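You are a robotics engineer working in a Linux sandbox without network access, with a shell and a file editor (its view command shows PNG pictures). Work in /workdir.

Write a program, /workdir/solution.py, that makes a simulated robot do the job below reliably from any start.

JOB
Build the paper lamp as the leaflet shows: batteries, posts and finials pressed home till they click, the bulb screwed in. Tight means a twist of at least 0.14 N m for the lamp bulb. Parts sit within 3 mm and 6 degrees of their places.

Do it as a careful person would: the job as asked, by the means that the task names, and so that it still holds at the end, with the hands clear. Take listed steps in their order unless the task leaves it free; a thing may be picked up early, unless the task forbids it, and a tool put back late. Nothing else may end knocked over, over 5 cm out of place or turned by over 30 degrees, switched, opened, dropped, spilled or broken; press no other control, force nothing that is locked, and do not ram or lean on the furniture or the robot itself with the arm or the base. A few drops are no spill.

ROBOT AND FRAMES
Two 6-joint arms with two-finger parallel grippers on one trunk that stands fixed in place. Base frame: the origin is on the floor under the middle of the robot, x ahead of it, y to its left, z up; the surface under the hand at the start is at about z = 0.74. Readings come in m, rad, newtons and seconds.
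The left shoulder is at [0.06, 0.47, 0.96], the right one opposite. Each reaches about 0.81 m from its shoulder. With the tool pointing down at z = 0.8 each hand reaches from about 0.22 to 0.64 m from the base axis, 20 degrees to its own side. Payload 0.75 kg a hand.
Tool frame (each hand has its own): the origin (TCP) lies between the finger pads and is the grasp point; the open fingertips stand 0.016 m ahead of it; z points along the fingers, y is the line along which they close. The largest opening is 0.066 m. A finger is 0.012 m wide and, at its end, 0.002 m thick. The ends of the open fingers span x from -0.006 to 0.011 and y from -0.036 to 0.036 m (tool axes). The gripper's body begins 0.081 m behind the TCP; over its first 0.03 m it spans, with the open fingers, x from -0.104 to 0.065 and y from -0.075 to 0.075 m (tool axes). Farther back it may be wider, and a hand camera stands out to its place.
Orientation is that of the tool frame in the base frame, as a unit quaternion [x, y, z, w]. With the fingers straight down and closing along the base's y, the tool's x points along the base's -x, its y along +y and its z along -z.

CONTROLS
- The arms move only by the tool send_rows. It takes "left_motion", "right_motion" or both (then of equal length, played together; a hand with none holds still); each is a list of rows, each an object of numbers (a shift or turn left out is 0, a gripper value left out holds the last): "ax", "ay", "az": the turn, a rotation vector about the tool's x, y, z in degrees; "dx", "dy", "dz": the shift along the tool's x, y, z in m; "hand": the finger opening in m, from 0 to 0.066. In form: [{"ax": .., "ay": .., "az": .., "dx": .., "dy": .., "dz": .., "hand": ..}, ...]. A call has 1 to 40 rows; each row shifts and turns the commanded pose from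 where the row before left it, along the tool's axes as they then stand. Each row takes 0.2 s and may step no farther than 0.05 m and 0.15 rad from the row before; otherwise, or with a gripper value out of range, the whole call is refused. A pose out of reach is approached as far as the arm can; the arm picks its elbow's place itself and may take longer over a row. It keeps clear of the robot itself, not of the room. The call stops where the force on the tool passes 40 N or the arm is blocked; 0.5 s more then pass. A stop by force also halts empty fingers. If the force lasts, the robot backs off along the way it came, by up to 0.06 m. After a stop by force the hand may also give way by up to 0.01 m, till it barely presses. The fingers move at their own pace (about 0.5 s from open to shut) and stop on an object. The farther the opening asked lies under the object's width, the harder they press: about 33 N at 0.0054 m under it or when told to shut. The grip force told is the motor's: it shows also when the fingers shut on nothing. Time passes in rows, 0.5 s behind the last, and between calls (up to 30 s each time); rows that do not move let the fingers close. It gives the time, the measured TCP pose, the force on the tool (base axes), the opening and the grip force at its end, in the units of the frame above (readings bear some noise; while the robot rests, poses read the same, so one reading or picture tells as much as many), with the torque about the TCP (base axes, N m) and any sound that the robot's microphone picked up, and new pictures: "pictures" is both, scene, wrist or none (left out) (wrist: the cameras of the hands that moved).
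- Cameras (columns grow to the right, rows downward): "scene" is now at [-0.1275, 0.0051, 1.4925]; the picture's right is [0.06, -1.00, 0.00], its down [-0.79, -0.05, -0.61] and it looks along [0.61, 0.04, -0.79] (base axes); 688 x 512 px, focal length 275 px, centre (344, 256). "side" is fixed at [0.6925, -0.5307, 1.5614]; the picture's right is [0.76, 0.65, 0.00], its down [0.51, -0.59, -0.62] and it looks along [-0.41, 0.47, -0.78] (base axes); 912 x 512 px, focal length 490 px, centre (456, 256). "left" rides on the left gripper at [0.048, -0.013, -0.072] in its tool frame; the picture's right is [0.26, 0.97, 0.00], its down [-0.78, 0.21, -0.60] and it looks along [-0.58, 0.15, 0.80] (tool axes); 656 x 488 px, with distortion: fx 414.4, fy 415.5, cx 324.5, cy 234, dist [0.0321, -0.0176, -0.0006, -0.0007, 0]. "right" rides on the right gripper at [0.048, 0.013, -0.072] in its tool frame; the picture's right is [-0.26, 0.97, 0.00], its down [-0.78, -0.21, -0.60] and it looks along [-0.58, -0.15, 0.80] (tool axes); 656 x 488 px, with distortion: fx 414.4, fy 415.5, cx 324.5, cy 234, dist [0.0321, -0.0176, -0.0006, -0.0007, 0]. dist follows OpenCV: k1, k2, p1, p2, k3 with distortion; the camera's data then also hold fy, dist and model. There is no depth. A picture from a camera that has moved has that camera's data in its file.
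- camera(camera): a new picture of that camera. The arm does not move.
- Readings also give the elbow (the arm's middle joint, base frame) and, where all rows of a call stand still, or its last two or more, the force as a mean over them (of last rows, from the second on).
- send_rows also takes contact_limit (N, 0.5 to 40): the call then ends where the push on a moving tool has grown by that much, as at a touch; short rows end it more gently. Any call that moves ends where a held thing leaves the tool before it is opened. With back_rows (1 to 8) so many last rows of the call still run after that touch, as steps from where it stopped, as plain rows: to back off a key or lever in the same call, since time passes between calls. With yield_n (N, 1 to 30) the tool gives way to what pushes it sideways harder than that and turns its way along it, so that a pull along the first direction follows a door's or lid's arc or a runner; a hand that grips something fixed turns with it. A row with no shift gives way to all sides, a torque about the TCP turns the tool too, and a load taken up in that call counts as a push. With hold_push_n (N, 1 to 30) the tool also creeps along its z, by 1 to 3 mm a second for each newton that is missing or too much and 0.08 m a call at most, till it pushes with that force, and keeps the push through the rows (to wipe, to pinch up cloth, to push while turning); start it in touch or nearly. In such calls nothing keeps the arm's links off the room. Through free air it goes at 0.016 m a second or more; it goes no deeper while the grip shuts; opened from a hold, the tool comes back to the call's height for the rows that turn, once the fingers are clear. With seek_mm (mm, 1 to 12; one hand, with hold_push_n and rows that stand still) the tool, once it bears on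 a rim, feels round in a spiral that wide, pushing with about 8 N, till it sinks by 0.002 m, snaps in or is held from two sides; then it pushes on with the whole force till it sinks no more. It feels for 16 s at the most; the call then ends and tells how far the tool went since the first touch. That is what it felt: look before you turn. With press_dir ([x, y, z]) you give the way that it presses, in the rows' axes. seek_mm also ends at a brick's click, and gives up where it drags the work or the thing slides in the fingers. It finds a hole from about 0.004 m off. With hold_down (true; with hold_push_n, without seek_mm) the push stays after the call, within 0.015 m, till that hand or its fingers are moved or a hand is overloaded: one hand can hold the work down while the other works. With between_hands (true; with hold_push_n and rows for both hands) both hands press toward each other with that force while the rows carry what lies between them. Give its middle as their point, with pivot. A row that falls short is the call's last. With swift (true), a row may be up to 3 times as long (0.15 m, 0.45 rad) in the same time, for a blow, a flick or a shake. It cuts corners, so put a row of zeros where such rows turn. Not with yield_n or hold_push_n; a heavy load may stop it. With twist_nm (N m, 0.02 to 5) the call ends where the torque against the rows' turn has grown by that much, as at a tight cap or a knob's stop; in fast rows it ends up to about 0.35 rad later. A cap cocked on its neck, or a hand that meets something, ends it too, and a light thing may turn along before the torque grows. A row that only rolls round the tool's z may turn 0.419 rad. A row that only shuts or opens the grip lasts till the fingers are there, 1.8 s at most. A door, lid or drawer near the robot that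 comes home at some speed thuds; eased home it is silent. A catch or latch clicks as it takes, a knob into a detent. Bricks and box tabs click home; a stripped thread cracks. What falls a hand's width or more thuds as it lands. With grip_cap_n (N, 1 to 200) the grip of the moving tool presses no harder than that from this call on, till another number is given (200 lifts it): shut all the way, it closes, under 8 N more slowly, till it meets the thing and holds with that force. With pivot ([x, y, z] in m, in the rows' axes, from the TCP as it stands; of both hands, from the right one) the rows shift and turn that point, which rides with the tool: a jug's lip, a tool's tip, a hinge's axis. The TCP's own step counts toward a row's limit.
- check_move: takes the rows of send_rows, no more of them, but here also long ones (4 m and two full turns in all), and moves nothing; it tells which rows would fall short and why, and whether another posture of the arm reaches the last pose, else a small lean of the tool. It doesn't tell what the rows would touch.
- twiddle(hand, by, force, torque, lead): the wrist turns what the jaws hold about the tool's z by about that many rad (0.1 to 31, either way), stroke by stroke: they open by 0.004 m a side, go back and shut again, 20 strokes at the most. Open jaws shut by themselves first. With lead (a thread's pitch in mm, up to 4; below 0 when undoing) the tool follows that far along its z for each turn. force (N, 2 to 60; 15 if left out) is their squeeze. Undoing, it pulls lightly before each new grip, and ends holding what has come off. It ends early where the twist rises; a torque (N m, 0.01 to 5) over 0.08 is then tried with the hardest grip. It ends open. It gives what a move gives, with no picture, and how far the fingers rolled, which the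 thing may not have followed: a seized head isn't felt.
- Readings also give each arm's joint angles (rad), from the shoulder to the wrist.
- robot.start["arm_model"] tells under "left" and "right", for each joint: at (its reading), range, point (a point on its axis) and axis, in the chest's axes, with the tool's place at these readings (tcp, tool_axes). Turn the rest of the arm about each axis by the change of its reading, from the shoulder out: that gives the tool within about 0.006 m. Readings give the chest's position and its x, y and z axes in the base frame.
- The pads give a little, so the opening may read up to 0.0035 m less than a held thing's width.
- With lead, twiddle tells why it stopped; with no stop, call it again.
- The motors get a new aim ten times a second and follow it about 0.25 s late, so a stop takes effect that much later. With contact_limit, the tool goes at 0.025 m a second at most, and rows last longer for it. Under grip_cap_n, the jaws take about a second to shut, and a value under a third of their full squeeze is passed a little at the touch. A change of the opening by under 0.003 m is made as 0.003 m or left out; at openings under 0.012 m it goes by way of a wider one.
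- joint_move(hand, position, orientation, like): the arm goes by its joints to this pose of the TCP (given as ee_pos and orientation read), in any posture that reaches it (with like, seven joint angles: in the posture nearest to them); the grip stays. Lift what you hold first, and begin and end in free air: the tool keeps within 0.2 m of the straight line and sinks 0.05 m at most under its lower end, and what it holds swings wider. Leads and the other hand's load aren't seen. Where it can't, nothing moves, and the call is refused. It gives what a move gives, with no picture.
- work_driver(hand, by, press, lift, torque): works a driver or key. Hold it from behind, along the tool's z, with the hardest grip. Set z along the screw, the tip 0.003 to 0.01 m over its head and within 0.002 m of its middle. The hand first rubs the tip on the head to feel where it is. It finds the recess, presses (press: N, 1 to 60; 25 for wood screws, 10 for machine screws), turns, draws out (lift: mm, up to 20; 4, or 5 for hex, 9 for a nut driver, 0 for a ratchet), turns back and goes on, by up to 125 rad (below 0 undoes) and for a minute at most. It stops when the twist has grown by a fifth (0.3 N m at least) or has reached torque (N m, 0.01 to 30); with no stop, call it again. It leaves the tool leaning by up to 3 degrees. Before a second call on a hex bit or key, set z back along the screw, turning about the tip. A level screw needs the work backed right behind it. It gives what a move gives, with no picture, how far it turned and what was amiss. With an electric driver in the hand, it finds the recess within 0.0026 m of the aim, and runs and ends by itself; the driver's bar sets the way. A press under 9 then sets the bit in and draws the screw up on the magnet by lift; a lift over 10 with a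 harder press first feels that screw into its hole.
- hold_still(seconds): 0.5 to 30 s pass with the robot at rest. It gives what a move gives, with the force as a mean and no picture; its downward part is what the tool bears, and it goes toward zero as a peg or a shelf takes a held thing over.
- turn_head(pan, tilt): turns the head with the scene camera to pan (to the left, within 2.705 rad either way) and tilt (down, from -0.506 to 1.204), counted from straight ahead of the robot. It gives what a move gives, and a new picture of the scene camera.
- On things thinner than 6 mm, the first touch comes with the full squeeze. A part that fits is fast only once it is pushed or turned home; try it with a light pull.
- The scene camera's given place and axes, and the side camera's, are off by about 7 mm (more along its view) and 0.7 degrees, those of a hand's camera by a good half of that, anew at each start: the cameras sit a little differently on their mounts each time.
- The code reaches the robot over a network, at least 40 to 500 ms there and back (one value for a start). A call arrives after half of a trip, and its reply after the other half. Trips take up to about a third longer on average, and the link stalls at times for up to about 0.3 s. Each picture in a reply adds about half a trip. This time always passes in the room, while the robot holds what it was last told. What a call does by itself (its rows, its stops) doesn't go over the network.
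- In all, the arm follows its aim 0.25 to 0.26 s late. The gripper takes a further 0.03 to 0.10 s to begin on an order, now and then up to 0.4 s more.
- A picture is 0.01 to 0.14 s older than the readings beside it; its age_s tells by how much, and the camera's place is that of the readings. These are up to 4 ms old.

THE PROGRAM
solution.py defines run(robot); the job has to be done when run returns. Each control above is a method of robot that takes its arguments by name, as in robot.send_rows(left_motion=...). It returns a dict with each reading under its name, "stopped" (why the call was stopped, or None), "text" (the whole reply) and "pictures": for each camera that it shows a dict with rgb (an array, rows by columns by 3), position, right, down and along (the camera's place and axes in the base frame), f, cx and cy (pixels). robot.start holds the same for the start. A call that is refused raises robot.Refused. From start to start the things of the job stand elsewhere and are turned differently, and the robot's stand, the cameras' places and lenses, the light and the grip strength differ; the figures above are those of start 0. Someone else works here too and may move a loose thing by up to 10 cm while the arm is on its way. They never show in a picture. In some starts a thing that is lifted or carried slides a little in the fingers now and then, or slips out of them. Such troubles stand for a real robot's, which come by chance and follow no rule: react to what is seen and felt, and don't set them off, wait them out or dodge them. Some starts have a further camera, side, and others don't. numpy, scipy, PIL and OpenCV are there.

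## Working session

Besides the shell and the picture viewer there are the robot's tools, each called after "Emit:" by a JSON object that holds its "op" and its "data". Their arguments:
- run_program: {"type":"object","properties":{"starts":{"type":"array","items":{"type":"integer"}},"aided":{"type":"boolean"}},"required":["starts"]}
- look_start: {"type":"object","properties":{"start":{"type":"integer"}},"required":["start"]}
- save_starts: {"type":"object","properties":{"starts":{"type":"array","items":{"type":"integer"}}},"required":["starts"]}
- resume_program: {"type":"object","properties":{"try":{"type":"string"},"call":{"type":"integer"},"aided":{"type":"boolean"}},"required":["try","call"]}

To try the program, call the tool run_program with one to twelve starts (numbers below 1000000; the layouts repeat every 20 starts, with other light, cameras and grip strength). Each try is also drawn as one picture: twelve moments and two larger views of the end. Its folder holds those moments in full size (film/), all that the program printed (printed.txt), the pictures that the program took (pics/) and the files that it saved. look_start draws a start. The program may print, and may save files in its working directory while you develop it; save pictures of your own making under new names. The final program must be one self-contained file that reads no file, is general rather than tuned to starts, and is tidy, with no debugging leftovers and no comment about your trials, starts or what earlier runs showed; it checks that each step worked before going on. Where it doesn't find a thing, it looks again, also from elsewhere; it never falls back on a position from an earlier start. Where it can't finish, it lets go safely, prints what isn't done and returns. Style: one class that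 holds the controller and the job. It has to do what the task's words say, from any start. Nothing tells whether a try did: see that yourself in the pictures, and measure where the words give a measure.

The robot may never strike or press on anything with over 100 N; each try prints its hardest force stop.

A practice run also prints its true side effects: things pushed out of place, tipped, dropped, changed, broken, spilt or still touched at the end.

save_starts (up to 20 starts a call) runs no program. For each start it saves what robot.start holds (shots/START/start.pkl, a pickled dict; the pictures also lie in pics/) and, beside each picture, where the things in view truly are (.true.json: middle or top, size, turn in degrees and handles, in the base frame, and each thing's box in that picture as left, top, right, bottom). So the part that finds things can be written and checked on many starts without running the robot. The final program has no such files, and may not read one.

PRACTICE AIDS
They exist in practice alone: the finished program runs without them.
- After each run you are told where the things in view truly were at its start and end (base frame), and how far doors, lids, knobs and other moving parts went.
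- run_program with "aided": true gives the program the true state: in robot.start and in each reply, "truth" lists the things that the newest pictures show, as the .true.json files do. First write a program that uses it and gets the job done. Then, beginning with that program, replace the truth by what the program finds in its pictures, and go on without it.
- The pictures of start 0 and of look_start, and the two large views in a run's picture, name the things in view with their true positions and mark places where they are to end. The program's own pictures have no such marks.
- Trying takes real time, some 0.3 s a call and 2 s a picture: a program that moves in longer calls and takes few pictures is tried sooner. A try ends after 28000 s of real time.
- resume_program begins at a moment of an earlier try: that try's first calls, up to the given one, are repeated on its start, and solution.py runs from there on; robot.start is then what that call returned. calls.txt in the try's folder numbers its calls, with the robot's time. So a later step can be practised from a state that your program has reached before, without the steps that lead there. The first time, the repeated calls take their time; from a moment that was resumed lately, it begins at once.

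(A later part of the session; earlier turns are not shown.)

```bash
cd /workdir; sed -n 188,268p src/core.py
```

```text
        else:
            for T, frame in zip(start, free):
                frame.T = T
        return result

    def register(self, views, focus=()):
        """Improves the places of the hands and the parts by these views; those in focus may be far off."""
        landmarks = self.fixtures + [part for part in self.parts if not self.holder(part) and not among(part, focus)]
        sought = [(view.arm.tool, lambda body: among(body, landmarks)) for view in views
                  if np.diag(self.uncertainty([view.arm.tool]))[3:].max() > 0.006 ** 2]
        sought += [(part, lambda body, part=part: body is part) for part in focus]
        scenes = [self.scene(view, self.fixtures + self.parts + self.other(view.arm).fingers) for view in views]
        return self.refit(scenes, [arm.tool for arm in self.arms] + [view.camera for view in views] + self.parts, sought)

    def measure_mount(self, arm):
        """Finds how the camera sits on the hand from the outlines of the fingers at several openings."""
        scenes = []
        for width in (0.02, 0.04, OPEN):
            self.send(arm, [{'hand': width}])
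            fingers = [node(one.T, arm.tool, one.model) for one in arm.fingers]
            scenes.append((self.snap(arm), fingers, fingers))
        for _ in range(4):
            result = self.refit(scenes, [arm.camera], [(arm.camera, lambda body: True)], 0.7, (10, 6, 4, 2.5))
            if result.good:
                break
        return result

    def resting_doubt(self, kind, T, across, turn):
        """The covariance of a part that rests on something level."""
        heart = pose(at=apply(T, kind.heart))
        A = adjoint(inverse(T) @ heart)
        return A @ variances(across, across, 0.001, 0.04, 0.04, turn) @ A.T

    def wanted(self):
        return [kind for kind, count in STOCK if sum(part.model is kind for part in self.parts) < count]

    def discover(self, view):
        """Seeks the missing parts in patches of their colour that the model does not explain."""
        _, bodies, _ = self.scene(view, [])
        grid = np.stack(np.meshgrid(*(np.arange(1.0, n - 1, 3) for n in view.size)), -1)
        material = cast(view, bodies, grid.reshape(-1, 2))[1].reshape(grid.shape[:2])
        if (material == MATERIAL['mat']).sum() < 300:
            return
        view.balance = np.median(sample(view.tone, grid)[material == MATERIAL['mat']], 0)
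        likely = unlikeness(view, grid).argmin(-1)
        C = placed(view.camera)
        for kind in self.wanted():
            mask = (likely == MATERIAL[kind.colour]) & np.isin(material, (MATERIAL['mat'], MATERIAL['table']))
            mask = cv2.morphologyEx(mask.astype(np.uint8), cv2.MORPH_OPEN, np.ones((2, 2), np.uint8), anchor=(0, 0))
            _, _, stats, middles = cv2.connectedComponentsWithStats(mask)
            for area, middle in sorted(zip(stats[1:, 4], middles[1:] * 3 + 2.5), key=lambda patch: -patch[0])[:8]:
                ray = C[:3, :3] @ np.r_[(middle - view.centre) / view.f, 1]
                depth = (0.01 - C[2, 3]) / min(ray[2], -1e-6)
                spot = C[:3, 3] + depth * ray
                in_bounds = -0.3 < spot[0] < 0.14 and -0.52 < spot[1] < 0.45
                if in_bounds and 0.25 < area * (3 * depth / view.f[0]) ** 2 / kind.area < 2.5 and among(kind, self.wanted()):
                    self.identify(view, kind, ray)

    def identify(self, view, kind, ray):
        """Tries a part in each way of resting on this line of sight, and enters the one that fits the picture."""
        _, bodies, _ = self.scene(view, [])
        eye = placed(view.camera)[:3, 3]
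        spot = eye + ray * (0.01 - eye[2]) / ray[2]
        ground = 0.0 if -0.24 < spot[0] < 0.1 and abs(spot[1]) < 0.41 else TABLE_TOP
        patch = surround(view, bodies, spot, kind.radius + 0.012)
        best, most = None, 0.0
        for R, height, turns in kind.rests:
            heart = eye + ray * (ground + height - eye[2]) / ray[2]

            def trial(x):
                return node(pose(rz(x[2]) @ R, heart + [x[0], x[1], 0]) @ shift(*-np.array(kind.heart)), model=kind)

            def gain(x):
                return explains(patch, trial(x))[0]

            x = np.array([0, 0, max(turns, key=lambda turn: gain((0, 0, turn)))], float)
            x, gained = climb(gain, x, np.array([0.004, 0.004, 0.16 * (len(turns) > 1)]))
            if gained > most:
                best, most = trial(x), gained
        if best is None:
            return
```

```bash
cd /workdir; cat src/job.py
```

```text
    # ------------------------------------------------------------ planning

    def best_pose(self, arm, poses, kind, rise, things, margin):
        """Of these poses of the tool, the merit and number of the one where a part is best taken or left."""
        options, best = [], None
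        for number, T in enumerate(poses):
            stops = [self.joints_for(arm, T)]
            if slack(stops[0]) > 20 * margin:
                stops += [self.joints_for(arm, near) for near in (T @ shift(0, 0, -BACK), shift(0, 0, rise) @ T)]
                if min(map(slack, stops)) > 20 * margin and np.ptp(stops, axis=0).max() < 1.4:
                    options.append((min(*map(slack, stops), 0.4) / 0.4 + 0.2 * slack(stops[0]), number, stops))
        for ease, number, stops in sorted(options, key=lambda option: -option[0]):
            if best is not None and ease + 1 < best[0]:
                break
            fingers = moved(shift(*(0.0045 * poses[number][2, :3])), fingers_skin(kind.opening))
            room = min(self.clearance(arm, q, things, fingers) for q in stops)
            if room > margin and (best is None or ease + min(room / 0.008, 1) > best[0]):
                best = ease + min(room / 0.008, 1), number
        return best

    def picks(self, arm, kind, T, choice, things):
        """The grips out of the choice, each turned its best way, with which the arm can take a part that lies at T."""
        found = []
        for bonus, grip in choice:
            turned = [G for G in kind.ways @ grip if abs(T[2] @ G[:, 1]) < kind.askew and T[2] @ G[:, 2] < 0.2]
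            best = self.best_pose(arm, [T @ G for G in turned], kind, kind.lift, things, 0.002)
            if best is not None:
                found.append(Record(merit=best[0], arm=arm, grip=turned[best[1]], bonus=bonus))
        return found

    def holds_on(self, part):
        things = self.surroundings(self.left, [part], other_arm=False)
        return [hold for arm in self.arms for hold in self.picks(arm, part.model, part.T, part.model.grips, things)]

    def ending(self, arm, part, grip, seat, margin):
        """How well the arm can seat a part that it holds so, and turned which way."""
        kind, things = part.model, self.surroundings(arm, [part], other_arm=False)
        goals = seat @ kind.ways
        best = self.best_pose(arm, [self.base.T @ goal @ grip for goal in goals], kind, kind.hover + 0.02, things, margin)
        return best and (best[0], goals[best[1]])

    def plan(self, part, holds, seat, margin):
        """The best of these holds on a part for getting it to its seat, with the step that follows from it."""
        plans = [Record(merit=hold.merit + hold.bonus + end[0], part=part, hold=hold, step=partial(self.seat, hold.arm, end[1]))
                 for hold in holds for end in [self.ending(hold.arm, part, hold.grip, seat, margin)] if end]
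        if not plans and holds:
            ends = [Record(merit=bonus + end[0], arm=arm, grip=grip) for arm in self.arms for bonus, grip in part.model.grips
                    for end in [self.ending(arm, part, grip, seat, 0.0025)] if end]
            holds, ends = (sorted(options, key=lambda option: -option.merit) for options in (holds, ends))
            plans = (self.plan_rests if part.model.rests else self.plan_passes)(part, holds, ends, margin)
        return max(plans, key=lambda plan: plan.merit, default=None)

    def plan_rests(self, part, holds, ends, margin):
        """Ways to lay the part down on the mat so that it can be taken anew with one of these grips."""
        kind, plans = part.model, []
        things = self.surroundings(self.left, [part], other_arm=False)
        spots = [(x, y) for x in np.arange(-0.215, 0.07, 0.015) for y in np.arange(-0.37, 0.38, 0.015)
                 if gap(np.array([[x, y, 0.02, 0.0], [x, y, 0.04, 0.0]]), self.without_ground(things), 0.1) > kind.radius + 0.01]
        for trial in range(3000):
            if len(plans) * trial > 1500:
                break
            R, height, _ = kind.rests[self.rng.integers(kind.lays)]
            T = pose(rz(self.rng.uniform(0, 2 * np.pi)) @ R, (*self.rng.choice(spots), height)) @ shift(*-np.array(kind.heart))
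            hold = holds[int(len(holds) * self.rng.random() ** 2)]
            for put in self.picks(hold.arm, kind, T, [(0, self.squared(hold.grip))], things):
                later = [pick.merit + end.merit for end in ends[:10] for pick in self.picks(end.arm, kind, T, [(0, end.grip)], things)]
                if later:
                    plans.append(Record(merit=(hold.merit + put.merit + max(later)) / 2 - 4, part=part, hold=hold,
                                        step=partial(self.lay_down, hold.arm, T @ put.grip @ inverse(hold.grip))))
        return plans

    @staticmethod
    def without_ground(things):
        return Record(**{name: value[len(GROUND.boxes):] for name, value in vars(things).items()})

    @staticmethod
    def squared(grip):
        """The grip turned about the part's axis so that the jaws close along the part's y."""
        return pose(rz(np.arctan2(grip[0, 1], grip[1, 1]))) @ grip

    def plan_passes(self, part, holds, ends, margin):
        """Ways to pass the part to the other hand, which takes it with one of these grips."""
        kind, plans = part.model, []
        pairs = [(hold, end, grip) for hold in holds for end in ends if end.arm is not hold.arm for grip in kind.ways @ end.grip]
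        things = [self.surroundings(arm, [part], other_arm=False) for arm in self.arms]
        taker = np.vstack([fingers_skin(kind.opening), GRIPPER_SKIN])
        for hold, end, grip in sorted(pairs, key=lambda pair: -pair[0].merit - pair[1].merit):
            if hold.grip[:3, 2] @ grip[:3, 2] > 0.5:
                continue
            if gap(moved(grip, taker), obstacles(hand_boxes(hold.grip, kind.opening))) < 0.008 + margin:
                continue
            places = []
            for x, y, z in MEETING_PLACES:
                for turn in ALL_WAYS:
                    T = pose(rz(turn), (x, y, z))
                    stops = [(arm, self.joints_for(arm, T @ G @ shift(0, 0, -back)))
                             for arm, G in ((hold.arm, hold.grip), (end.arm, grip)) for back in (0, BACK)]
                    places.append((min(slack(q) for _, q in stops), T, stops))
            for ease, T, stops in sorted(places, key=lambda place: -place[0])[:12]:
                room = min(gap(moved(T, shell(kind.boxes, 0.02)), things[0]),
                           *(self.clearance(arm, q, things[0], fingers_skin(kind.opening)) for arm, q in stops))
                if ease > 0.12 and room > 0.02:
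                    plans.append(Record(merit=hold.merit + end.merit + min(ease, 0.4) - 4, part=part, hold=hold,
                                        step=partial(self.pass_over, hold.arm, T, grip)))
                    break
            if len(plans) > 3:
                break
        return plans

    # ------------------------------------------------------------ finding

    def survey(self):
        """Finds the kit and the loose parts, and learns the arms' errors on the way."""
        self.locate_kit()
        for arm in self.arms:
            self.travel(arm, PARKED)
        for arm in self.arms:
            for number, (x, y, distance, heading, pitch) in enumerate(SURVEY):
                wish = rz(arm.side * heading) @ ry(pitch) @ [1, 0, 0]
                self.travel(arm, self.vantage(arm, [(x, -arm.side * y, 0.035)], distance, lambda along: 4 * along @ wish))
                if number == 0:
                    self.measure_mount(arm)
                self.scan(arm)
            self.travel(arm, PARKED)

    def search_for(self, kind, near=None):
        """Looks for a missing part, first round where it was, then all over the mat from changing sides."""
        spots = [] if near is None else [near[:2]] * 3
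        spots += [(x, y) for y in (0, -0.2, -0.36, 0.2, 0.36) for x in (-0.16, 0.0)] * 2
        for x, y in spots:
            if not among(kind, self.wanted()):
                return
            arm = self.left if y + self.rng.normal(0, 0.06) > 0 else self.right
            wish = rz(self.rng.uniform(0, 2 * np.pi)) @ ry(1.2) @ [1, 0, 0]
            self.travel(arm, self.vantage(arm, [(x, y, 0.02)], 0.26, lambda along: 4 * along @ wish), OPEN)
            self.scan(arm)

    def borne_out(self, result, part, least=0.45):
        share, amount = support(result, [part])
        return result.good and share > least and amount > 6

    # ------------------------------------------------------------ handling

    def park(self, arm):
        if np.abs(arm.joints - PARKED).max() > 0.1:
            self.travel(arm, PARKED)

    def pad_doubt(self, part, slide, turn, across=0.0001, twist=0.002):
        """The covariance of a part that may have slid and turned between the pads."""
        A = adjoint(inverse(part.T) @ shift(*PAD))
        return A @ variances(slide, across, slide, twist, turn, twist) @ A.T

    def grasp(self, arm, part, grip):
        """Comes up to the part, sees that it is there, and shuts the jaws on it."""
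        kind = part.model
        self.travel(arm, self.joints_for(arm, placed(part) @ grip @ shift(0, 0, -BACK)), kind.opening)
        for back in (BACK, 0.015):
            if back < BACK:
                self.glide(arm, placed(part) @ grip @ shift(0, 0, -back), rest=1)
            giver = self.holder(part)
            if giver:
                self.loosen(part, self.pad_doubt(part, 0.001, 0.02))
            elif kind.rests:
                self.loosen(part, self.resting_doubt(kind, part.T, 0.002, 0.04))
            if not self.borne_out(self.look(arm, *[giver] * bool(giver), focus=[part]), part, 0.3):
                self.note('NOT THERE')
                raise Trouble(f'the {kind.name} is not where it was')
        self.settle(arm, placed(part) @ grip, PAD, (0.0012, 0.0012, 0.0015))
        self.note('at part', arm.name, (apply(arm.tool.T, PAD) - apply(placed(part) @ grip, PAD)) * 1e3)
        self.send(arm, [{'hand': 0.0}], grip_cap_n=kind.squeeze)
        self.note('closed', arm.width)
        if not -0.004 < arm.width - kind.width < 0.003:
            raise Trouble(f'the jaws missed the {kind.name}')

    def attach(self, arm, part, grip):
        """Enters a part as held. The jaws have centred it and squared it to the pads."""
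        pad = shift(*PAD)
        error = offset(arm.tool.T @ pad, placed(part) @ grip @ pad) * [1, 0, 1, 0, 1, 0]
        part.T, part.parent, arm.held = pad @ nudge(error) @ inverse(grip @ pad), arm.tool, part
        self.doubt(part, self.pad_doubt(part, 0.001, 0.02, 0.0004, part.model.twist))

    def let_go(self, arm, opening):
        """Opens the jaws and draws the hand back along its fingers."""
        self.relax(arm)
        self.send(arm, [{'hand': opening}, {}])
        if arm.held is not None:
            part, arm.held = arm.held, None
            part.T, part.parent = placed(part), None
            self.doubt(part, variances([0.0015] * 3, [0.02] * 3))
        self.glide(arm, arm.tool.T @ shift(0, 0, -BACK))
        arm.course = []

    def take(self, arm, part, grip):
        self.park(self.other(arm))
        self.grasp(arm, part, grip)
        self.attach(arm, part, grip)
        self.glide(arm, shift(0, 0, part.model.lift) @ arm.tool.T, step=0.005, free=False)
        self.see_held(arm, 0.001, 0.03, alone=True)

    def see_held(self, arm, slide=0.0002, turn=0.005, alone=False):
        """Finds anew how the part lies in the jaws, allowing for a slide and a turn since it was last seen."""
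        part = arm.held
        for slide, turn in ((slide, turn), (0.005, 0.15)):
            if arm.width < part.model.width - 0.0045:
                raise Trouble(f'the {part.model.name} slipped out')
            self.loosen(part, self.pad_doubt(part, slide, turn))
            if self.borne_out(self.look(*([arm] if alone else self.arms), focus=[part]), part, 0.35):
                break

    def lay_down(self, arm, rest):
        part = arm.held
        self.travel(arm, self.joints_for(arm, shift(0, 0, 0.03) @ rest @ inverse(part.T)))
        self.see_held(arm, 0.001, 0.03, alone=True)
        self.glide(arm, shift(0, 0, 0.008) @ rest @ inverse(part.T))
        self.glide(arm, shift(0, 0, -0.002) @ rest @ inverse(part.T), rest=1, free=False)
        self.let_go(arm, part.model.opening)
        self.doubt(part, self.resting_doubt(part.model, rest, 0.003, 0.08))
        part.T = rest
        self.look(arm, focus=[part])

    def pass_over(self, giver, place, grip):
        part, taker = giver.held, self.other(giver)
        self.travel(giver, self.joints_for(giver, place @ inverse(part.T)))
        self.relax(giver)
        self.see_held(giver, 0.001, 0.03, alone=True)
        giver.course = [giver.tool.T]
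        self.grasp(taker, part, grip)
        self.attach(taker, part, grip)
        giver.held = None
        self.let_go(giver, part.model.opening)
        self.see_held(taker, 0.0005, 0.02)
        taker.course = [taker.tool.T]
        self.park(giver)
        taker.course = []

    def watch(self, arm, points, distance):
        """Brings the other hand's camera to see these points from beside this hand."""
        other, across = self.other(arm), arm.tool.T[:3, 1]
        self.relax(arm)
        try:
            self.travel(other, self.vantage(other, points, distance, lambda along: 1.5 * abs(along @ across) - 2 * abs(along[2] + 0.45),
                                            [arm.held]), OPEN)
        except Trouble:
            self.note('no observer')
            self.park(other)

    def misfit(self, part, goal):
        """How far the part is beside and above its goal, and how much it leans."""
        D = inverse(self.base.T @ goal) @ placed(part)
        self.note('misfit', part.model.name, (D[:3, 3] * 1e3).round(1), (logm(D[:3, :3]) * 1e3).round(0))
        return Record(beside=np.hypot(*D[:2, 3]), above=D[2, 3], lean=np.hypot(*D[:2, 2]))

    def over(self, arm, goal, height):
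        """The pose of the tool that holds its part this high over the goal; a round part keeps its turn."""
        D = shift(0, 0, height) @ self.base.T @ goal
        if len(arm.held.model.ways) > 4:
            D[:3, :3] = upright(placed(arm.held))[:3, :3]
        return D @ inverse(arm.held.T)

    def press(self, arm, force):
        """Presses straight down for a moment."""
        self.play(arm, [arm.joints] * 4, rest=2, force=np.linspace(0.25, 1, 4) * force, free=False)
        self.note('pressed', force, self.reply[arm.name + '_force'], self.reply[arm.name + '_wrist_torque'], self.clicked)
        self.relax(arm)
        self.loosen(self.base, variances(0.0003, 0.0003, 0, 0, 0, 0.002))

    def enter(self, arm, goal):
        """Brings the held part over its seat and sets it in."""
        part, kind = arm.held, arm.held.model
        self.travel(arm, self.joints_for(arm, shift(0, 0, kind.hover + 0.022) @ self.base.T @ goal @ inverse(part.T)))
        self.glide(arm, self.over(arm, goal, kind.hover + 0.014))
        arm.course = [self.over(arm, goal, height) for height in np.arange(0, kind.hover, 0.04)]
        marks = [(x, 0, kind.entry + z) for x in (-kind.span, kind.span) for z in (0.002, 0.015)]
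        self.watch(arm, apply(self.base.T @ goal, marks), 0.15 + kind.span)
        self.see_held(arm, 0.002, 0.04)
        for attempt in range(6):
            for height in sorted({kind.hover, kind.entry}, reverse=True):
                self.glide(arm, self.over(arm, goal, height + 0.007), rest=1)
                self.see_held(arm)
                self.misfit(part, goal)
                self.settle(arm, self.over(arm, goal, height + 0.003), part.T[:3, 3], (0.0006, 0.0006, 0.002), 0.004)
                self.misfit(part, goal)
            self.glide(arm, self.over(arm, goal, kind.entry - 0.006), step=0.003, rest=1, free=False)
            self.misfit(part, goal)
            if self.misfit(part, goal).above > kind.entry - 0.0035:
                self.press(arm, 5)
            self.see_held(arm, 0.0007, 0.03)
            fit = self.misfit(part, goal)
            if fit.above < kind.entry - 0.0025 and fit.beside < 0.0025 and fit.lean < 0.06:
                return
            self.note('RETRY')
            self.glide(arm, shift(0, 0, 0.012) @ arm.tool.T, free=False)
            self.see_held(arm, 0.0005, 0.02)
        raise Trouble(f'the {kind.name} does not go in')

    def seat(self, arm, goal):
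        part, kind = arm.held, arm.held.model
        self.clicked = False
        self.enter(arm, goal)
        if kind is BULB:
            return self.screw_in(arm, BULB.seats[0])
        for _ in range(8):
            above = self.misfit(part, goal).above
            if above < 0.002:
                break
            self.glide(arm, self.over(arm, goal, max(above - 0.04, -0.001)), step=0.005, rest=1, free=False)
            self.see_held(arm, 0.0007, 0.02)
            if above < 0.04:
                break
        for force in np.array([1, 1.4, 1.8, 2.2]) * kind.push:
            if kind.push and not self.clicked:
                self.press(arm, force)
                self.see_held(arm, 0.0007, 0.01)
                self.misfit(part, goal)
        self.let_go(arm, kind.opening)
        self.look(*self.arms, focus=[part])
        self.misfit(part, goal)
        self.fix(part, goal)

    def fix(self, part, goal):
        """Enters a part as built in."""
        part.T, part.parent, part.done = goal, self.base, True
        self.doubt(part, variances([0.0003] * 3, [0.004] * 3))

    def arc(self, arm, T, turns, width, margin=0.1):
        """Joint readings that swing the tool from T round the socket by these turns, as far as the arm gets."""
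        things, path = self.surroundings(arm, [part for part in self.parts if part.model is BULB]), []
        for turn in turns:
            q = self.joints_for(arm, self.base.T @ pose(rz(turn)) @ inverse(self.base.T) @ T)
            if slack(q) < margin or self.clearance(arm, q, things, fingers_skin(width)) < 0.006:
                break
            if path and np.abs(q - path[-1]).max() > 0.35:
                break
            path.append(q)
        return path

    def screw_in(self, arm, goal):
        """Turns the bulb clockwise stroke by stroke, bearing down so that the base stays, till it is tight."""
        bulb = arm.held
        self.park(self.other(arm))
        for stroke in range(self.strokes):
            path = self.arc(arm, arm.tool.T, -STROKE, BULB.width)
            self.bulb_note('before', arm)
            if path and stroke:
                self.play(arm, [arm.joints] * 2 + path, rest=3, force=5, free=False, **self.twist)
                self.note('stroke', self.squeeze(stroke - 1), len(path), self.reply[arm.name + '_force'], self.reply[arm.name + '_wrist_torque'],
                          'tool', (arm.shoulder @ forward(arm.side, arm.joints))[:3, :3].T @ self.reply[arm.name + '_wrist_torque'], 'lag', (arm.joints - path[-1]) * 1e3)
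            self.bulb_note('after', arm)
            self.loosen(self.base, variances(0.002, 0.002, 0, 0, 0, 0.05))
            if stroke:
                bulb.T = shift(0, 0, -0.0007) @ bulb.T
                self.loosen(bulb, variances(0, 0, 0.0007, 0.003, 0.003, 0))
            if stroke == 0:
                self.let_go(arm, BULB.opening)
                bulb.T, bulb.parent = shift(0, 0, 0.008) @ goal, self.base
                self.doubt(bulb, variances(0.0005, 0.0005, 0.002, 0.03, 0.03, 0.001))
                self.look(arm, focus=[self.base, bulb])
                starts = [(self.arc(one, self.base.T @ goal @ grip, -STROKE, BULB.opening, 0.15), one, grip)
                          for one in self.arms for _, first in BULB.grips[:14] for grip in BULB.ways @ first]
                _, arm, grip = max(starts, key=lambda start: len(start[0]) - 8 * np.hypot(*start[2][:2, 2]))
                self.note('regrip', arm.name, len(_), grip[:3, 2])
                self.park(self.other(arm))
                self.travel(arm, self.joints_for(arm, self.base.T @ goal @ grip @ shift(0, 0, -BACK)), BULB.opening)
            else:
                self.relax(arm)
                self.send(arm, [{'hand': BULB.opening}])
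                self.look(arm, focus=[self.base, bulb])
                self.play(arm, self.arc(arm, self.base.T @ shift(*bulb.T[:3, 3]) @ grip, -STROKE, BULB.opening)[::-2])
            self.bulb_note('open', arm)
            self.look(arm, focus=[self.base, bulb])
            self.misfit(bulb, goal)
            self.settle(arm, self.base.T @ shift(*bulb.T[:3, 3]) @ grip, PAD, (0.001, 0.001, 0.0015))
            self.send(arm, [{'hand': 0.0}], grip_cap_n=self.squeeze(stroke))
        self.let_go(arm, BULB.opening)
        self.fix(bulb, goal)

    def draw_base(self, way):
        """Slides the base over the mat by its socket."""
        goal = shift(*way, 0) @ self.base.T
        hold = max(self.holds_on(self.base), key=lambda hold: hold.merit)
        self.grasp(hold.arm, self.base, hold.grip)
        start = hold.arm.tool.T.copy()
        self.glide(hold.arm, shift(*way, 0) @ start, step=0.004, rest=1, free=False)
        self.base.T = shift(*(hold.arm.tool.T - start)[:2, 3], 0) @ self.base.T
        self.loosen(self.base, variances(0.002, 0.002, 0, 0, 0, 0.03))
        self.let_go(hold.arm, BASE.opening)
        self.look(hold.arm, focus=[self.base])
        self.note('base', self.base.T[:3, 3], logm(self.base.T[:3, :3]))

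    # ------------------------------------------------------------ the job

    def advance(self, kind, seat):
        """Does the next step toward getting a part of this kind into the seat."""
        for arm in self.arms:
            if arm.held is not None:
                plan = self.plan(arm.held, [Record(merit=0, bonus=0, arm=arm, grip=inverse(arm.held.T))], seat, 0.0)
                if plan is None:
                    raise Trouble(f'no way leads on with the {kind.name}')
                self.note('STEP', plan.step.func.__name__, arm.name, plan.merit)
                return plan.step()
        plans = []
        for part in self.parts:
            if part.model is kind and not part.done:
                plans.append(self.plan(part, self.holds_on(part), seat, 0.0025))
        plan = max(filter(None, plans), key=lambda plan: plan.merit, default=None)
        if plan is None:
            raise Trouble(f'no {kind.name} is within reach')
        self.note('TAKE', kind.name, plan.part.T[:3, 3], plan.hold.arm.name, 'z', plan.hold.grip[:3, 2], 'at', apply(plan.hold.grip, PAD), 'flip', plan.hold.grip[2, 0] > 0,
                  plan.step.func.__name__, plan.merit)
        self.take(plan.hold.arm, plan.part, plan.hold.grip)

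    def install(self, kind, number):
        for _ in range(8):
            if sum(part.model is kind and part.done for part in self.parts) > number:
                return
            self.advance(kind, kind.seats[number])
        raise Trouble(f'the {kind.name} could not be put in')
```

```bash
cd /workdir; cat src/model.py src/ways.py; cat src/dev.py src/exp8.py
```

```text
# The kit's frame has its origin under the middle of the base, on top of the mat; x points away from the robot.
def box(x, y, z, sx, sy, sz, rounding=0.0):
    """A rounded box for keeping clear of: its middle, its inner half sizes and its rounding."""
    return [x, y, z, sx / 2 - rounding, sy / 2 - rounding, sz / 2 - rounding, rounding]


def model(name, solids, boxes, rests=(), **traits):
    return Record(**vars(shape(solids)), name=name, boxes=np.array(boxes), rests=rests, **traits)


CORNERS = np.array([(1, 1), (1, -1), (-1, 1), (-1, -1)])
FLUSH = 0.0001
POST_STANDS = [(-0.155, 0.15 + 0.065 * k) for k in range(4)]
PANEL_STANDS = [(-0.16, -0.15 - 0.06 * k) for k in range(4)]
RINGS = [(-0.155, 0.07, 0.013, 0.0075, 0.012), (-0.155, 0.015, 0.013, 0.0075, 0.012), (-0.155, -0.06, 0.015, 0.0072, 0.014)]
RAILS = [(0.0, 0.178), (0.0, 0.262)]
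TABLE_TOP, BASE_TOP, SOCKET_TOP, PITCH = -0.004, 0.03, 0.045, 0.06
WELLS = [(0.038, 0.018), (0.038, -0.018)]
LYING, ALL_WAYS = ry(np.pi / 2), np.arange(24) * np.pi / 12
LEAFLET = pose(ry(0.45), (0.125, 0, 0))
PLATFORM = box(-0.132, 0, 0.616, 0.6, 1.4, 0.4, 0.02)

GROUND = model('ground', [
    block(0.2, 0, 0.93, 1.1, -0.03, TABLE_TOP, 'table', traced=False),
    block(-0.07, 0, 0.34, 0.82, -0.014, 0, 'mat', spacing=0.004137),
], [box(0.2, 0, -0.1 + TABLE_TOP, 1.1, 1.6, 0.2), box(-0.07, 0, -0.05, 0.34, 0.82, 0.1), box(0, 0.6, 0.04, 0.5, 0.3, 0.1)])

HOLDERS = model('holders', [
    *(block(x, y, 0.032, 0.032, -0.002, 0.018, 'pine') for x, y in POST_STANDS),
    *(block(x, y, 0.12, 0.016, -0.002, 0.02, 'pine') for x, y in PANEL_STANDS),
    *(block(x, y, 0.16, 0.01, -0.002, 0.012, 'pine') for x, y in RAILS),
    *(lathe(x, y, [(outer, -0.002), (outer, top)], 'pine') for x, y, outer, _, top in RINGS),
    *(lathe(x, y, [(inner, 0), (inner, top + FLUSH)], 'hole') for x, y, _, inner, top in RINGS),
], [*(box(x, y, 0.009, 0.032, 0.032, 0.018) for x, y in POST_STANDS),
    *(box(x, y, 0.01, 0.12, 0.016, 0.02) for x, y in PANEL_STANDS),
    *(box(x, y, 0.006, 0.16, 0.01, 0.012) for x, y in RAILS),
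    *(box(x, y, 0, a * outer, b * outer, 2 * top, 0.003) for x, y, outer, _, top in RINGS for a, b in ((2, 1.2), (1.2, 2)))])

BASE = model('base', [
    block(0, 0, 0.152, 0.152, 0, BASE_TOP, 'wood'),
    block(0, 0, 0.162, 0.162, 0, 0.009, 'wood'),
    *(block(x, y, 0.0126, 0.0126, 0.02, BASE_TOP + FLUSH, 'hole') for x, y in CORNERS * PITCH),
    *(lathe(x, y, [(0.0074, 0.02), (0.0074, BASE_TOP + FLUSH)], 'hole') for x, y in WELLS),
    lathe(0, 0, [(0.013, 0.02), (0.013, SOCKET_TOP)], 'white'),
    lathe(0, 0, [(0.0071, 0.02), (0.0071, SOCKET_TOP + FLUSH)], 'steel'),
    block(0.0223, 0, 0.0095, 0.05, 0.02, BASE_TOP + FLUSH, 'label'),
], [box(0, 0, 0.015, 0.152, 0.152, 0.03), box(0, 0, 0.0045, 0.162, 0.162, 0.009), box(0, 0, 0.03, 0.026, 0.026, 0.03, 0.004)],
    play=[0.001, 0.001, 0.0001, 0.0005, 0.0005, 0.005])


def rail(a, b):
    """One of the four rails that form a post's grooves, which flare at the top."""
    return loft([rectangle(a * inner, a * 0.01, b * inner, b * 0.01, z)
                 for inner, z in ((0.0028, 0.017), (0.0028, 0.14), (0.005, 0.151))], 'wood')


POST = model('post', [
    loft([rectangle(-half, half, -half, half, z) for half, z in ((0.0045, 0.0005), (0.006, 0.0025), (0.006, 0.018))], 'wood'),
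    *(rail(a, b) for a, b in CORNERS),
    block(0, 0, 0.01, 0.01, 0.017, 0.151, 'wood'),
    lathe(0, 0, [(0.0039, 0.15), (0.0039, 0.1715), (0.002, 0.175)], 'wood', sides=16),
], [box(0, 0, 0.009, 0.012, 0.012, 0.018), box(0, 0, 0.084, 0.02, 0.02, 0.134), box(0, 0, 0.16, 0.008, 0.008, 0.03, 0.004)],
    play=[0.0003, 0.0003, 0.0003, 0.01, 0.01, 0.01])

PANEL = model('panel', [
    *(block(a * 0.0495, 0, 0.009, 0.005, 0, 0.134, 'wood') for a in (-1, 1)),
    *(block(0, 0, 0.104, 0.005, z, z + 0.0065, 'wood') for z in (0, 0.1275)),
    block(0, 0, 0.1, 0.002, 0.004, 0.13, 'paper', traced=False),
], [box(0, 0, 0.067, 0.108, 0.005, 0.134)], play=[0.001, 0.0005, 0.0003, 0.02, 0.001, 0.004])

BARS = [(0.0607, 0, 0.0306, 0.152), (-0.0607, 0, 0.0306, 0.152), (0, 0.0607, 0.152, 0.0306), (0, -0.0607, 0.152, 0.0306)]
FRAME = model('frame', [
    *(block(*bar, 0, 0.012, 'wood') for bar in BARS),
    *(lathe(x, y, [(0.0047, 0.006), (0.0047, 0.012 + FLUSH)], 'hole', sides=16) for x, y in CORNERS * PITCH),
], [box(x, y, 0.006, sx, sy, 0.012) for x, y, sx, sy in BARS], play=[0.002, 0.002, 0.0002, 0.001, 0.001, 0.01])


BATTERY = model('battery', [
    lathe(0, 0, [(0.0068, 0), (0.0068, 0.0357)], 'green'),
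    lathe(0, 0, [(0.0068, 0.0357), (0.0068, 0.0488)], 'copper'),
], [box(0, 0, 0.025, 0.014, 0.014, 0.05, 0.005)],
    colour='green', heart=(0, 0, 0.0185), area=0.0005, radius=0.032,
    rests=[(LYING, 0.007, ALL_WAYS), (np.eye(3), 0.0185, [0])])

BULB = model('bulb', [
    lathe(0, 0, [(0.0062, 0.001), (0.0062, 0.0136)], 'steel'),
    lathe(0, 0, [(0.0075, 0.0136), (0.0188, 0.0397), (0.0202, 0.046), (0.0196, 0.0578), (0.0139, 0.0658), (0.004, 0.07)], 'white'),
], [box(0, 0, 0.05, 0.04, 0.04, 0.04, 0.02), box(0, 0, 0.032, 0.03, 0.03, 0.03, 0.015), box(0, 0, 0.012, 0.014, 0.014, 0.024, 0.005)],
    colour='white', heart=(0, 0, 0.045), area=0.0015, radius=0.045,
    rests=[(ry(1.274), 0.0185, ALL_WAYS), (LYING, 0.02, ALL_WAYS), (np.eye(3), 0.046, [0])])

FINIAL = model('finial', [
    lathe(0, 0, [(0.0088, 0), (0.0088, 0.018), (0.006, 0.0212)], 'brass'),
], [box(0, 0, 0.0105, 0.018, 0.018, 0.021, 0.006)],
    colour='brass', heart=(0, 0, 0.01), area=0.00035, radius=0.014,
    rests=[(np.eye(3), 0.01, [0]), (LYING, 0.009, ALL_WAYS)])

ROOF = model('roof', [
    block(0, 0, 0.088, 0.088, 0, 0.008, 'wood', traced=False),
    loft([rectangle(-half, half, -half, half, z) for half, z in ((0.049, 0.0078), (0.049, 0.0102), (0.016, 0.023))], 'wood'),
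    lathe(0, 0, [(0.0079, 0.022), (0.0079, 0.041)], 'brass'),
    lathe(0, 0, [(0.0079, 0.04), (0.0099, 0.0418), (0.0099, 0.0424), (0.008, 0.044)], 'brass'),
], [box(0, 0, 0.006, 0.098, 0.098, 0.012), box(0, 0, 0.009, 0.075, 0.075, 0.018), box(0, 0, 0.012, 0.048, 0.048, 0.024),
    box(0, 0, 0.034, 0.018, 0.018, 0.02, 0.006)],
    colour='wood', heart=(0, 0, 0.012), area=0.008, radius=0.07,
    rests=[(np.eye(3), 0.012, ALL_WAYS / 4)])


STOCK = [(ROOF, 1), (BULB, 1), (BATTERY, 2), (FINIAL, 4)]
LAYOUT = [(BASE, pose()), (FRAME, shift(0, 0.22, 0.012)), *((POST, shift(x, y, 0.001)) for x, y in POST_STANDS),
          *((PANEL, pose(rx(-0.04), (x, y - 0.0005, 0))) for x, y in PANEL_STANDS)]


def finger(side):
    """A finger in the tool's frame, when the hand is shut."""
    def section(x0, x1, y0, y1, z):
        return rectangle(x0, x1, side * y0, side * y1, z)
    tip, middle = (-0.0015, 0.0086, 0.0, 0.002, 0.0159), (-0.016, 0.0167, 0.004, 0.0198, -0.025)
    root = [(-0.017, 0.0177, 0.0035, 0.0208, -0.0249), (-0.029, 0.034, 0.003, 0.021, -0.06), (-0.029, 0.034, 0.003, 0.021, -0.08)]
    return model('finger', [loft([section(*tip), section(*middle)], 'finger', spacing=0.00113),
                            loft([section(*ring) for ring in root], 'finger', traced=False)],
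                 [box(0.0025, side * 0.003, 0.01, 0.014, 0.006, 0.012), box(0.002, side * 0.007, -0.003, 0.023, 0.011, 0.014),
                  box(0.0005, side * 0.011, -0.018, 0.032, 0.016, 0.016), box(0.001, side * 0.013, -0.054, 0.056, 0.02, 0.056, 0.004)])


FINGERS = [finger(-1), finger(1)]
GRIPPER_BOXES = [box(0.002, 0, -0.097, 0.064, 0.15, 0.034), box(-0.083, 0, -0.115, 0.046, 0.046, 0.046, 0.008),
                 box(-0.045, 0, -0.125, 0.05, 0.036, 0.03), box(0, 0, -0.165, 0.07, 0.07, 0.14, 0.025),
                 box(0.048, 0, -0.081, 0.036, 0.052, 0.03, 0.008)]
GRIPPER = model('gripper', [block(x, y, 2 * (a + r), 2 * (b + r), z - c - r, z + c + r, 'finger', traced=False)
                            for x, y, z, a, b, c, r in GRIPPER_BOXES], GRIPPER_BOXES)


# ---------------------------------------------------------------- keeping clear

def shell(boxes, spacing, margin=0.0):
    """Spheres (x, y, z, radius) that cover the skin of rounded boxes."""
    spheres = []
    for *middle, a, b, c, rounding in boxes:
        halves = np.array([a, b, c])
        counts = np.where(halves < 0.25 * spacing, 1, np.ceil(2 * halves / spacing) + 1).astype(int)
        grid = np.stack(np.meshgrid(*(np.linspace(-1, 1, n) * (n > 1) for n in counts)), -1).reshape(-1, 3)
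        grid = grid[((np.abs(grid) == 1) | (counts == 1)).any(1)]
        spheres.append(np.c_[middle + grid * halves, np.full(len(grid), rounding + (halves * (counts == 1)).max() + margin)])
    return np.vstack(spheres)


def finger_skin():
    """Points on the finger that lies toward the tool's y, when the hand is shut."""
    sections = np.array([(-0.075, -0.024, 0.028, 0.003, 0.022), (-0.05, -0.028, 0.032, 0.003, 0.022),
                         (-0.025, -0.016, 0.0175, 0.004, 0.02), (0.016, -0.002, 0.009, 0.0, 0.0025)])
    points = []
    for z in (0.016, 0.011, 0.006, 0.0, -0.007, -0.015, -0.025, -0.037, -0.05, -0.065):
        x0, x1, y0, y1 = (np.interp(z, sections[:, 0], column) for column in sections[:, 1:].T)
        points += [(x, y, z, 0.0) for x in np.linspace(x0, x1, 3 if z > -0.02 else 5) for y in (y0, y1)]
    return np.array(points)


FINGER_SKIN, GRIPPER_SKIN = finger_skin(), shell(GRIPPER_BOXES, 0.019, margin=0.004)


def fingers_skin(width):
    one = FINGER_SKIN + [0, width / 2, 0, 0]
    return np.vstack([one, one * [1, -1, 1, 1]])


def hand_boxes(T, width):
    return [(T, GRIPPER.boxes)] + [(T @ shift(0, side * width / 2, 0), one.boxes) for side, one in zip((-1, 1), FINGERS)]


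def moved(T, spheres):
    return np.c_[apply(T, spheres[:, :3]), spheres[:, 3]]


def obstacles(placements):
    """Gathers pairs of a pose and its boxes for quick measuring."""
    axes = np.concatenate([np.tile(T[:3, :3], (len(boxes), 1, 1)) for T, boxes in placements])
    middle = np.vstack([apply(T, np.asarray(boxes)[:, :3]) for T, boxes in placements])
    sizes = np.vstack([np.asarray(boxes)[:, 3:] for _, boxes in placements])
    extent = np.einsum('mij,mj->mi', np.abs(axes), sizes[:, :3]) + sizes[:, 3:]
    return Record(axes=axes, origin=np.einsum('mi,mij->mj', middle, axes), half=sizes[:, :3], rounding=sizes[:, 3],
                  low=middle - extent, high=middle + extent)


def gap(spheres, things, enough=0.05):
    """The least distance between the spheres and the obstacles, up to what is enough."""
    centres, radii = spheres[:, :3], spheres[:, 3:]
    near = ((things.low < (centres + radii).max(0) + enough) & (things.high > (centres - radii).min(0) - enough)).all(1)
    if not near.any():
        return enough
    out = np.abs(centres @ things.axes[near] - things.origin[near, None]) - things.half[near, None]
    x, y, z = out.transpose(2, 0, 1)
    outside = np.sqrt(np.maximum(x, 0) ** 2 + np.maximum(y, 0) ** 2 + np.maximum(z, 0) ** 2)
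    distance = outside + np.minimum(np.maximum(np.maximum(x, y), z), 0) - things.rounding[near, None] - radii.T
    return min(distance.min(), enough)


# ---------------------------------------------------------------- how the parts are handled

PAD = np.array([0.003, 0.0, 0.011])
BACK = 0.04
STROKE = np.arange(24) / 10


def grips(spots, leans, headings=(0.0,), rolls=(0.0,)):
    """Poses of the tool on a part, each with its merit. A spot is (x, y, z, how deep in the jaws, merit)."""
    return [(merit - 2 * abs(roll), pose(R, (x, y, z) - R @ [PAD[0], 0, depth])) for x, y, z, depth, merit in spots
            for heading in headings for lean in leans for roll in rolls
            for R in (tool_axes(heading, lean) @ rz(roll), tool_axes(heading, lean) @ rz(roll + np.pi))]


def handling(kind, turns, **traits):
    """Tells how a part is gripped and put in.

    It looks the same in so many turns about its axis. It is free of its holder at lift above its rest. It touches
    the lamp from entry above its seat, and is clear of it from hover. Pressed with push, it clicks."""
    vars(kind).update({'ways': np.array([pose(rz(2 * np.pi * k / turns)) for k in range(turns)]), 'twist': 0.012, 'squeeze': 200, 'push': 0, 'lift': 0.03,
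                       'hover': traits['entry'], 'span': 0.0, 'lays': 1, 'askew': 0.15, **traits})
    kind.seats = [seat if np.ndim(seat) == 2 else shift(*seat) for seat in traits.get('seats', ())]


TENTHS = np.arange(30) / 10
handling(BATTERY, 24, width=0.0136, opening=0.024, entry=0.02, push=14, askew=0.3, seats=[(x, y, 0.01) for x, y in WELLS],
         grips=grips([(0, 0, 0.04, 0.0115, 0)], TENTHS[5:12])
         + grips([(0, 0, z, 0.0115, 0) for z in (0.009, 0.025, 0.041)], TENTHS[12:24:2])
         + grips([(0, 0, z, 0.0135, -1) for z in (0.005, 0.045)], TENTHS[9:23:2]))
handling(BULB, 24, width=0.04, opening=0.052, entry=0.015, squeeze=22, askew=0.55, twist=0.04, seats=[(0, 0, 0.03)],
         grips=grips([(0, 0, 0.049, 0.009, 0)], TENTHS[5:12]) + grips([(0, 0, 0.049, 0.009, 0)], TENTHS[2:24:3], rolls=(-0.6, -0.3, 0, 0.3, 0.6)))
handling(POST, 4, width=0.02, opening=0.034, entry=0.017, push=12, lift=0.035,
         seats=[(x, y, 0.013) for x, y in CORNERS[[1, 0, 3, 2]] * PITCH],
         grips=grips([(0, 0, z, 0.007, -15 * (z - 0.05)) for z in (0.05, 0.07, 0.09, 0.11, 0.13)], TENTHS[8:17]))
handling(PANEL, 2, width=0.005, opening=0.02, entry=0.134, hover=0.158, lift=0.035, span=0.054,
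         seats=[pose(rz(turn)) @ shift(0, PITCH, BASE_TOP) for turn in (-np.pi / 2, 0, np.pi, np.pi / 2)],
         grips=grips([(-x, 0, 0.127, 0.011, -25 * abs(x)) for x in (-0.015, 0, 0.015, 0.028, 0.04)], TENTHS[2:14]))
handling(FRAME, 4, width=0.0306, opening=0.046, entry=0.024, span=0.06, seats=[(0, 0, 0.164)],
         grips=grips([(0, y, 0.006, 0.007, 0) for y in (-0.0607, 0.0607)], TENTHS[5:11]))
handling(FINIAL, 24, width=0.0176, opening=0.03, entry=0.012, push=12, seats=[(x, y, 0.176) for x, y in CORNERS * PITCH],
         grips=grips([(0, 0, 0.0115, 0.01, 0)], np.r_[TENTHS[2:11], TENTHS[11:24:2]]), lays=2)
handling(ROOF, 4, width=0.0175, opening=0.034, entry=0.008, span=0.044, seats=[(0, 0, 0.168)],
         grips=grips([(0, 0, 0.0325, 0.0115, 0)], TENTHS[3:11], ALL_WAYS[:6]))
handling(BASE, 24, width=0.026, opening=0.04, entry=0.0, lift=0.0, grips=grips([(0, 0, 0.039, 0.011, 0)], TENTHS[5:11]))
import sys, time, pickle, os, traceback
cv2.setNumThreads(1)
np.set_printoptions(precision=4,suppress=True,linewidth=220)
def fmt(x):
    if isinstance(x,(float,np.floating)): return f'{x:.4g}'
    if isinstance(x,np.ndarray): return np.array2string(x,precision=4,separator=' ')
    return str(x)
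class Spy:
    def __init__(s,r): s.r=r; s.n=0
    def __getattr__(s,k):
        f=getattr(s.r,k)
        if k in('start','Refused') or not callable(f): return f
        def g(**a): s.n+=1; s.last=f(**a); return s.last
        return g
class Dev(LampBuilder):
    def __init__(self,robot):
        self.out=open('dev.txt','w',buffering=1); self.log=[]; self.clock=0; self.calls=0; self.shot=0; self.t0=time.time(); self.overlays=True
        super().__init__(Spy(robot))
    def note(self,*a): print(f'[{self.robot.n} {self.clock:.0f}]',*map(fmt,a),file=self.out)
    def snap(self,arm):
        self.calls+=1; return super().snap(arm)
    def locate_kit(self):
        self.calls+=1; r=super().locate_kit(); self.note('kit',inverse(self.stand)[:3,3],support(r)[0]); return r
    def send(self,arm,rows,**o):
        q0=arm.joints.copy(); aim=arm.aim.copy()
        try: r=super().send(arm,rows,**o)
        except Trouble as e: self.calls+=1; self.note('SHORT',arm.name,self.robot.last['text'].split('\n')[-2:],arm.joints); raise
        self.calls+=(len(rows)+39)//40; self.clock=r['clock']; self.reply=r
        self.log.append(dict(h=arm.name,q0=q0,aim0=aim,rows=rows,q=arm.joints.copy(),o=o,T=arm.tool.T.copy(),r={k:v for k,v in r.items() if k!='pictures'}))
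        extra=[l for l in r['text'].split('\n') if not l.startswith(('left_','right_','chest','head','clock','left joints','right joints'))]
        extra=[l for l in extra if l.strip()]
        if extra or r["stopped"]: self.note('REPLY',arm.name,r['stopped'],'|'.join(extra))
        return r
    def measure_mount(self,arm):
        r=super().measure_mount(arm); self.note('mount',arm.name,support(r)[0],(offset(arm.mount,arm.camera.T)*1e3).round(1)); return r
    def register(self,views,focus=()):
        T0=[v.arm.tool.T.copy() for v in views]; F0=[p.T.copy() for p in focus]
        r=super().register(views,focus); self.shot+=1
        self.note('see',self.shot,*[f'{v.arm.name} {(offset(T,v.arm.tool.T)*1e3).round(1)}' for v,T in zip(views,T0)],np.round(support(r),2),*[f'{p.model.name} {np.round(support(r,[p]),2)} {(offset(T,p.T)*1e3).round(1)}' for p,T in zip(focus,F0)])
        if self.overlays:
            for seen in r.sights: cv2.imwrite(f'see{self.shot:03d}_{seen.view.arm.name}.jpg',draw(seen,1.5),[1,88])
        self.log.append(dict(shot=self.shot,views=[dict(call=self.robot.n-len(views)+i+1,h=v.arm.name,C=placed(v.camera),bodies=[(b.model.name,placed(b)) for b in self.bodies()]) for i,v in enumerate(views)]))
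        return r
    def state(self,arm,tag,goal=None):
        r=self.reply; h=arm.name
        self.note(tag,h,'at',(arm.tool.T[:3,3]*1e3).round(1),*([] if goal is None else ['miss',((arm.tool.T[:3,3]-goal[:3,3])*1e3).round(1),(logm(arm.tool.T[:3,:3]@goal[:3,:3].T)*1e3).round(0)]),'F',r[h+'_force'],'T',r[h+'_wrist_torque'],'w',r[h+'_grip_width'],r[h+'_grip_force'])
    twist={}; strokes=2
    def anchor(self,arm):
        q=arm.joints.copy(); super().anchor(arm); self.calls+=1; self.note('anchor',arm.name,((arm.joints-q)*1e3).round(1),((arm.aim-arm.joints)*1e3).round(1))
    def squeeze(self,stroke): return 22
    def bulb_note(self,tag,arm):
        r=self.robot.camera(camera='scene'); self.calls+=1
        th=r.get('truth',[]); th=th.get('things',[]) if isinstance(th,dict) else th
        self.note('TRUTH',tag,*[f"{t['name']} {t['centre']} {t['yaw']} {t['tilt']}" for t in th if t['name'] in('lamp bulb','lamp base')],'w',arm.width)
    def save(self):
        import resource
        self.note('cpu',time.process_time(),'real',time.time()-self.t0,'MB',resource.getrusage(0).ru_maxrss//1024)
        pickle.dump(self.log,open('log.pkl','wb'))
    def checkpoint(self,name):
        self.calls=self.robot.n
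        d={k:v for k,v in vars(self).items() if k not in('robot','out','log')}
        models={id(m):k for k,m in globals().items() if isinstance(m,Record) and hasattr(m,'boxes')}; models.update({id(m):f'FINGERS[{i}]' for i,m in enumerate(FINGERS)})
        class P(pickle.Pickler):
            def persistent_id(s,o): return models.get(id(o))
        with open(f'state_{name}.pkl','wb') as f: P(f).dump(d)
        self.note('CHECKPOINT',name,'call',self.calls)
    @classmethod
    def restore(cls,robot,path):
        class U(pickle.Unpickler):
            def persistent_load(s,k): return eval(k)
        self=cls.__new__(cls); vars(self).update(U(open(path,'rb')).load())
        self.robot=Spy(robot); self.robot.n=self.calls; self.out=open('dev.txt','w',buffering=1); self.log=[]; self.t0=time.time()
        return self
def guarded(b,f):
    try: f(b)
    except Exception: b.note(traceback.format_exc()); print(traceback.format_exc()[-300:])
    b.save()
START=int(os.getcwd().split('start')[-1])
def exp(b):
    b.survey(); b.checkpoint('survey')
    kinds=(BATTERY,BULB,POST,PANEL,FRAME,FINIAL,ROOF)
    if 'DRY' in globals():
        if len(sys.argv)>3: b.draw_base((float(sys.argv[3]),float(sys.argv[4])))
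    elif START%20==5: kinds=(BULB,); b.strokes=15
    else: kinds=(POST,PANEL,FRAME,FINIAL,ROOF)
    if START==5: b.twist=dict(twist_nm=0.15)
    if START==25: Dev.squeeze=lambda s,k: 10 if k<10 else (14,18,22,28,200,200)[k-10]
    for kind in kinds:
        for k in range(len(kind.seats)):
            b.install(kind,k); b.checkpoint(kind.name+str(k))
def run(robot): guarded(Dev(robot),exp)
```

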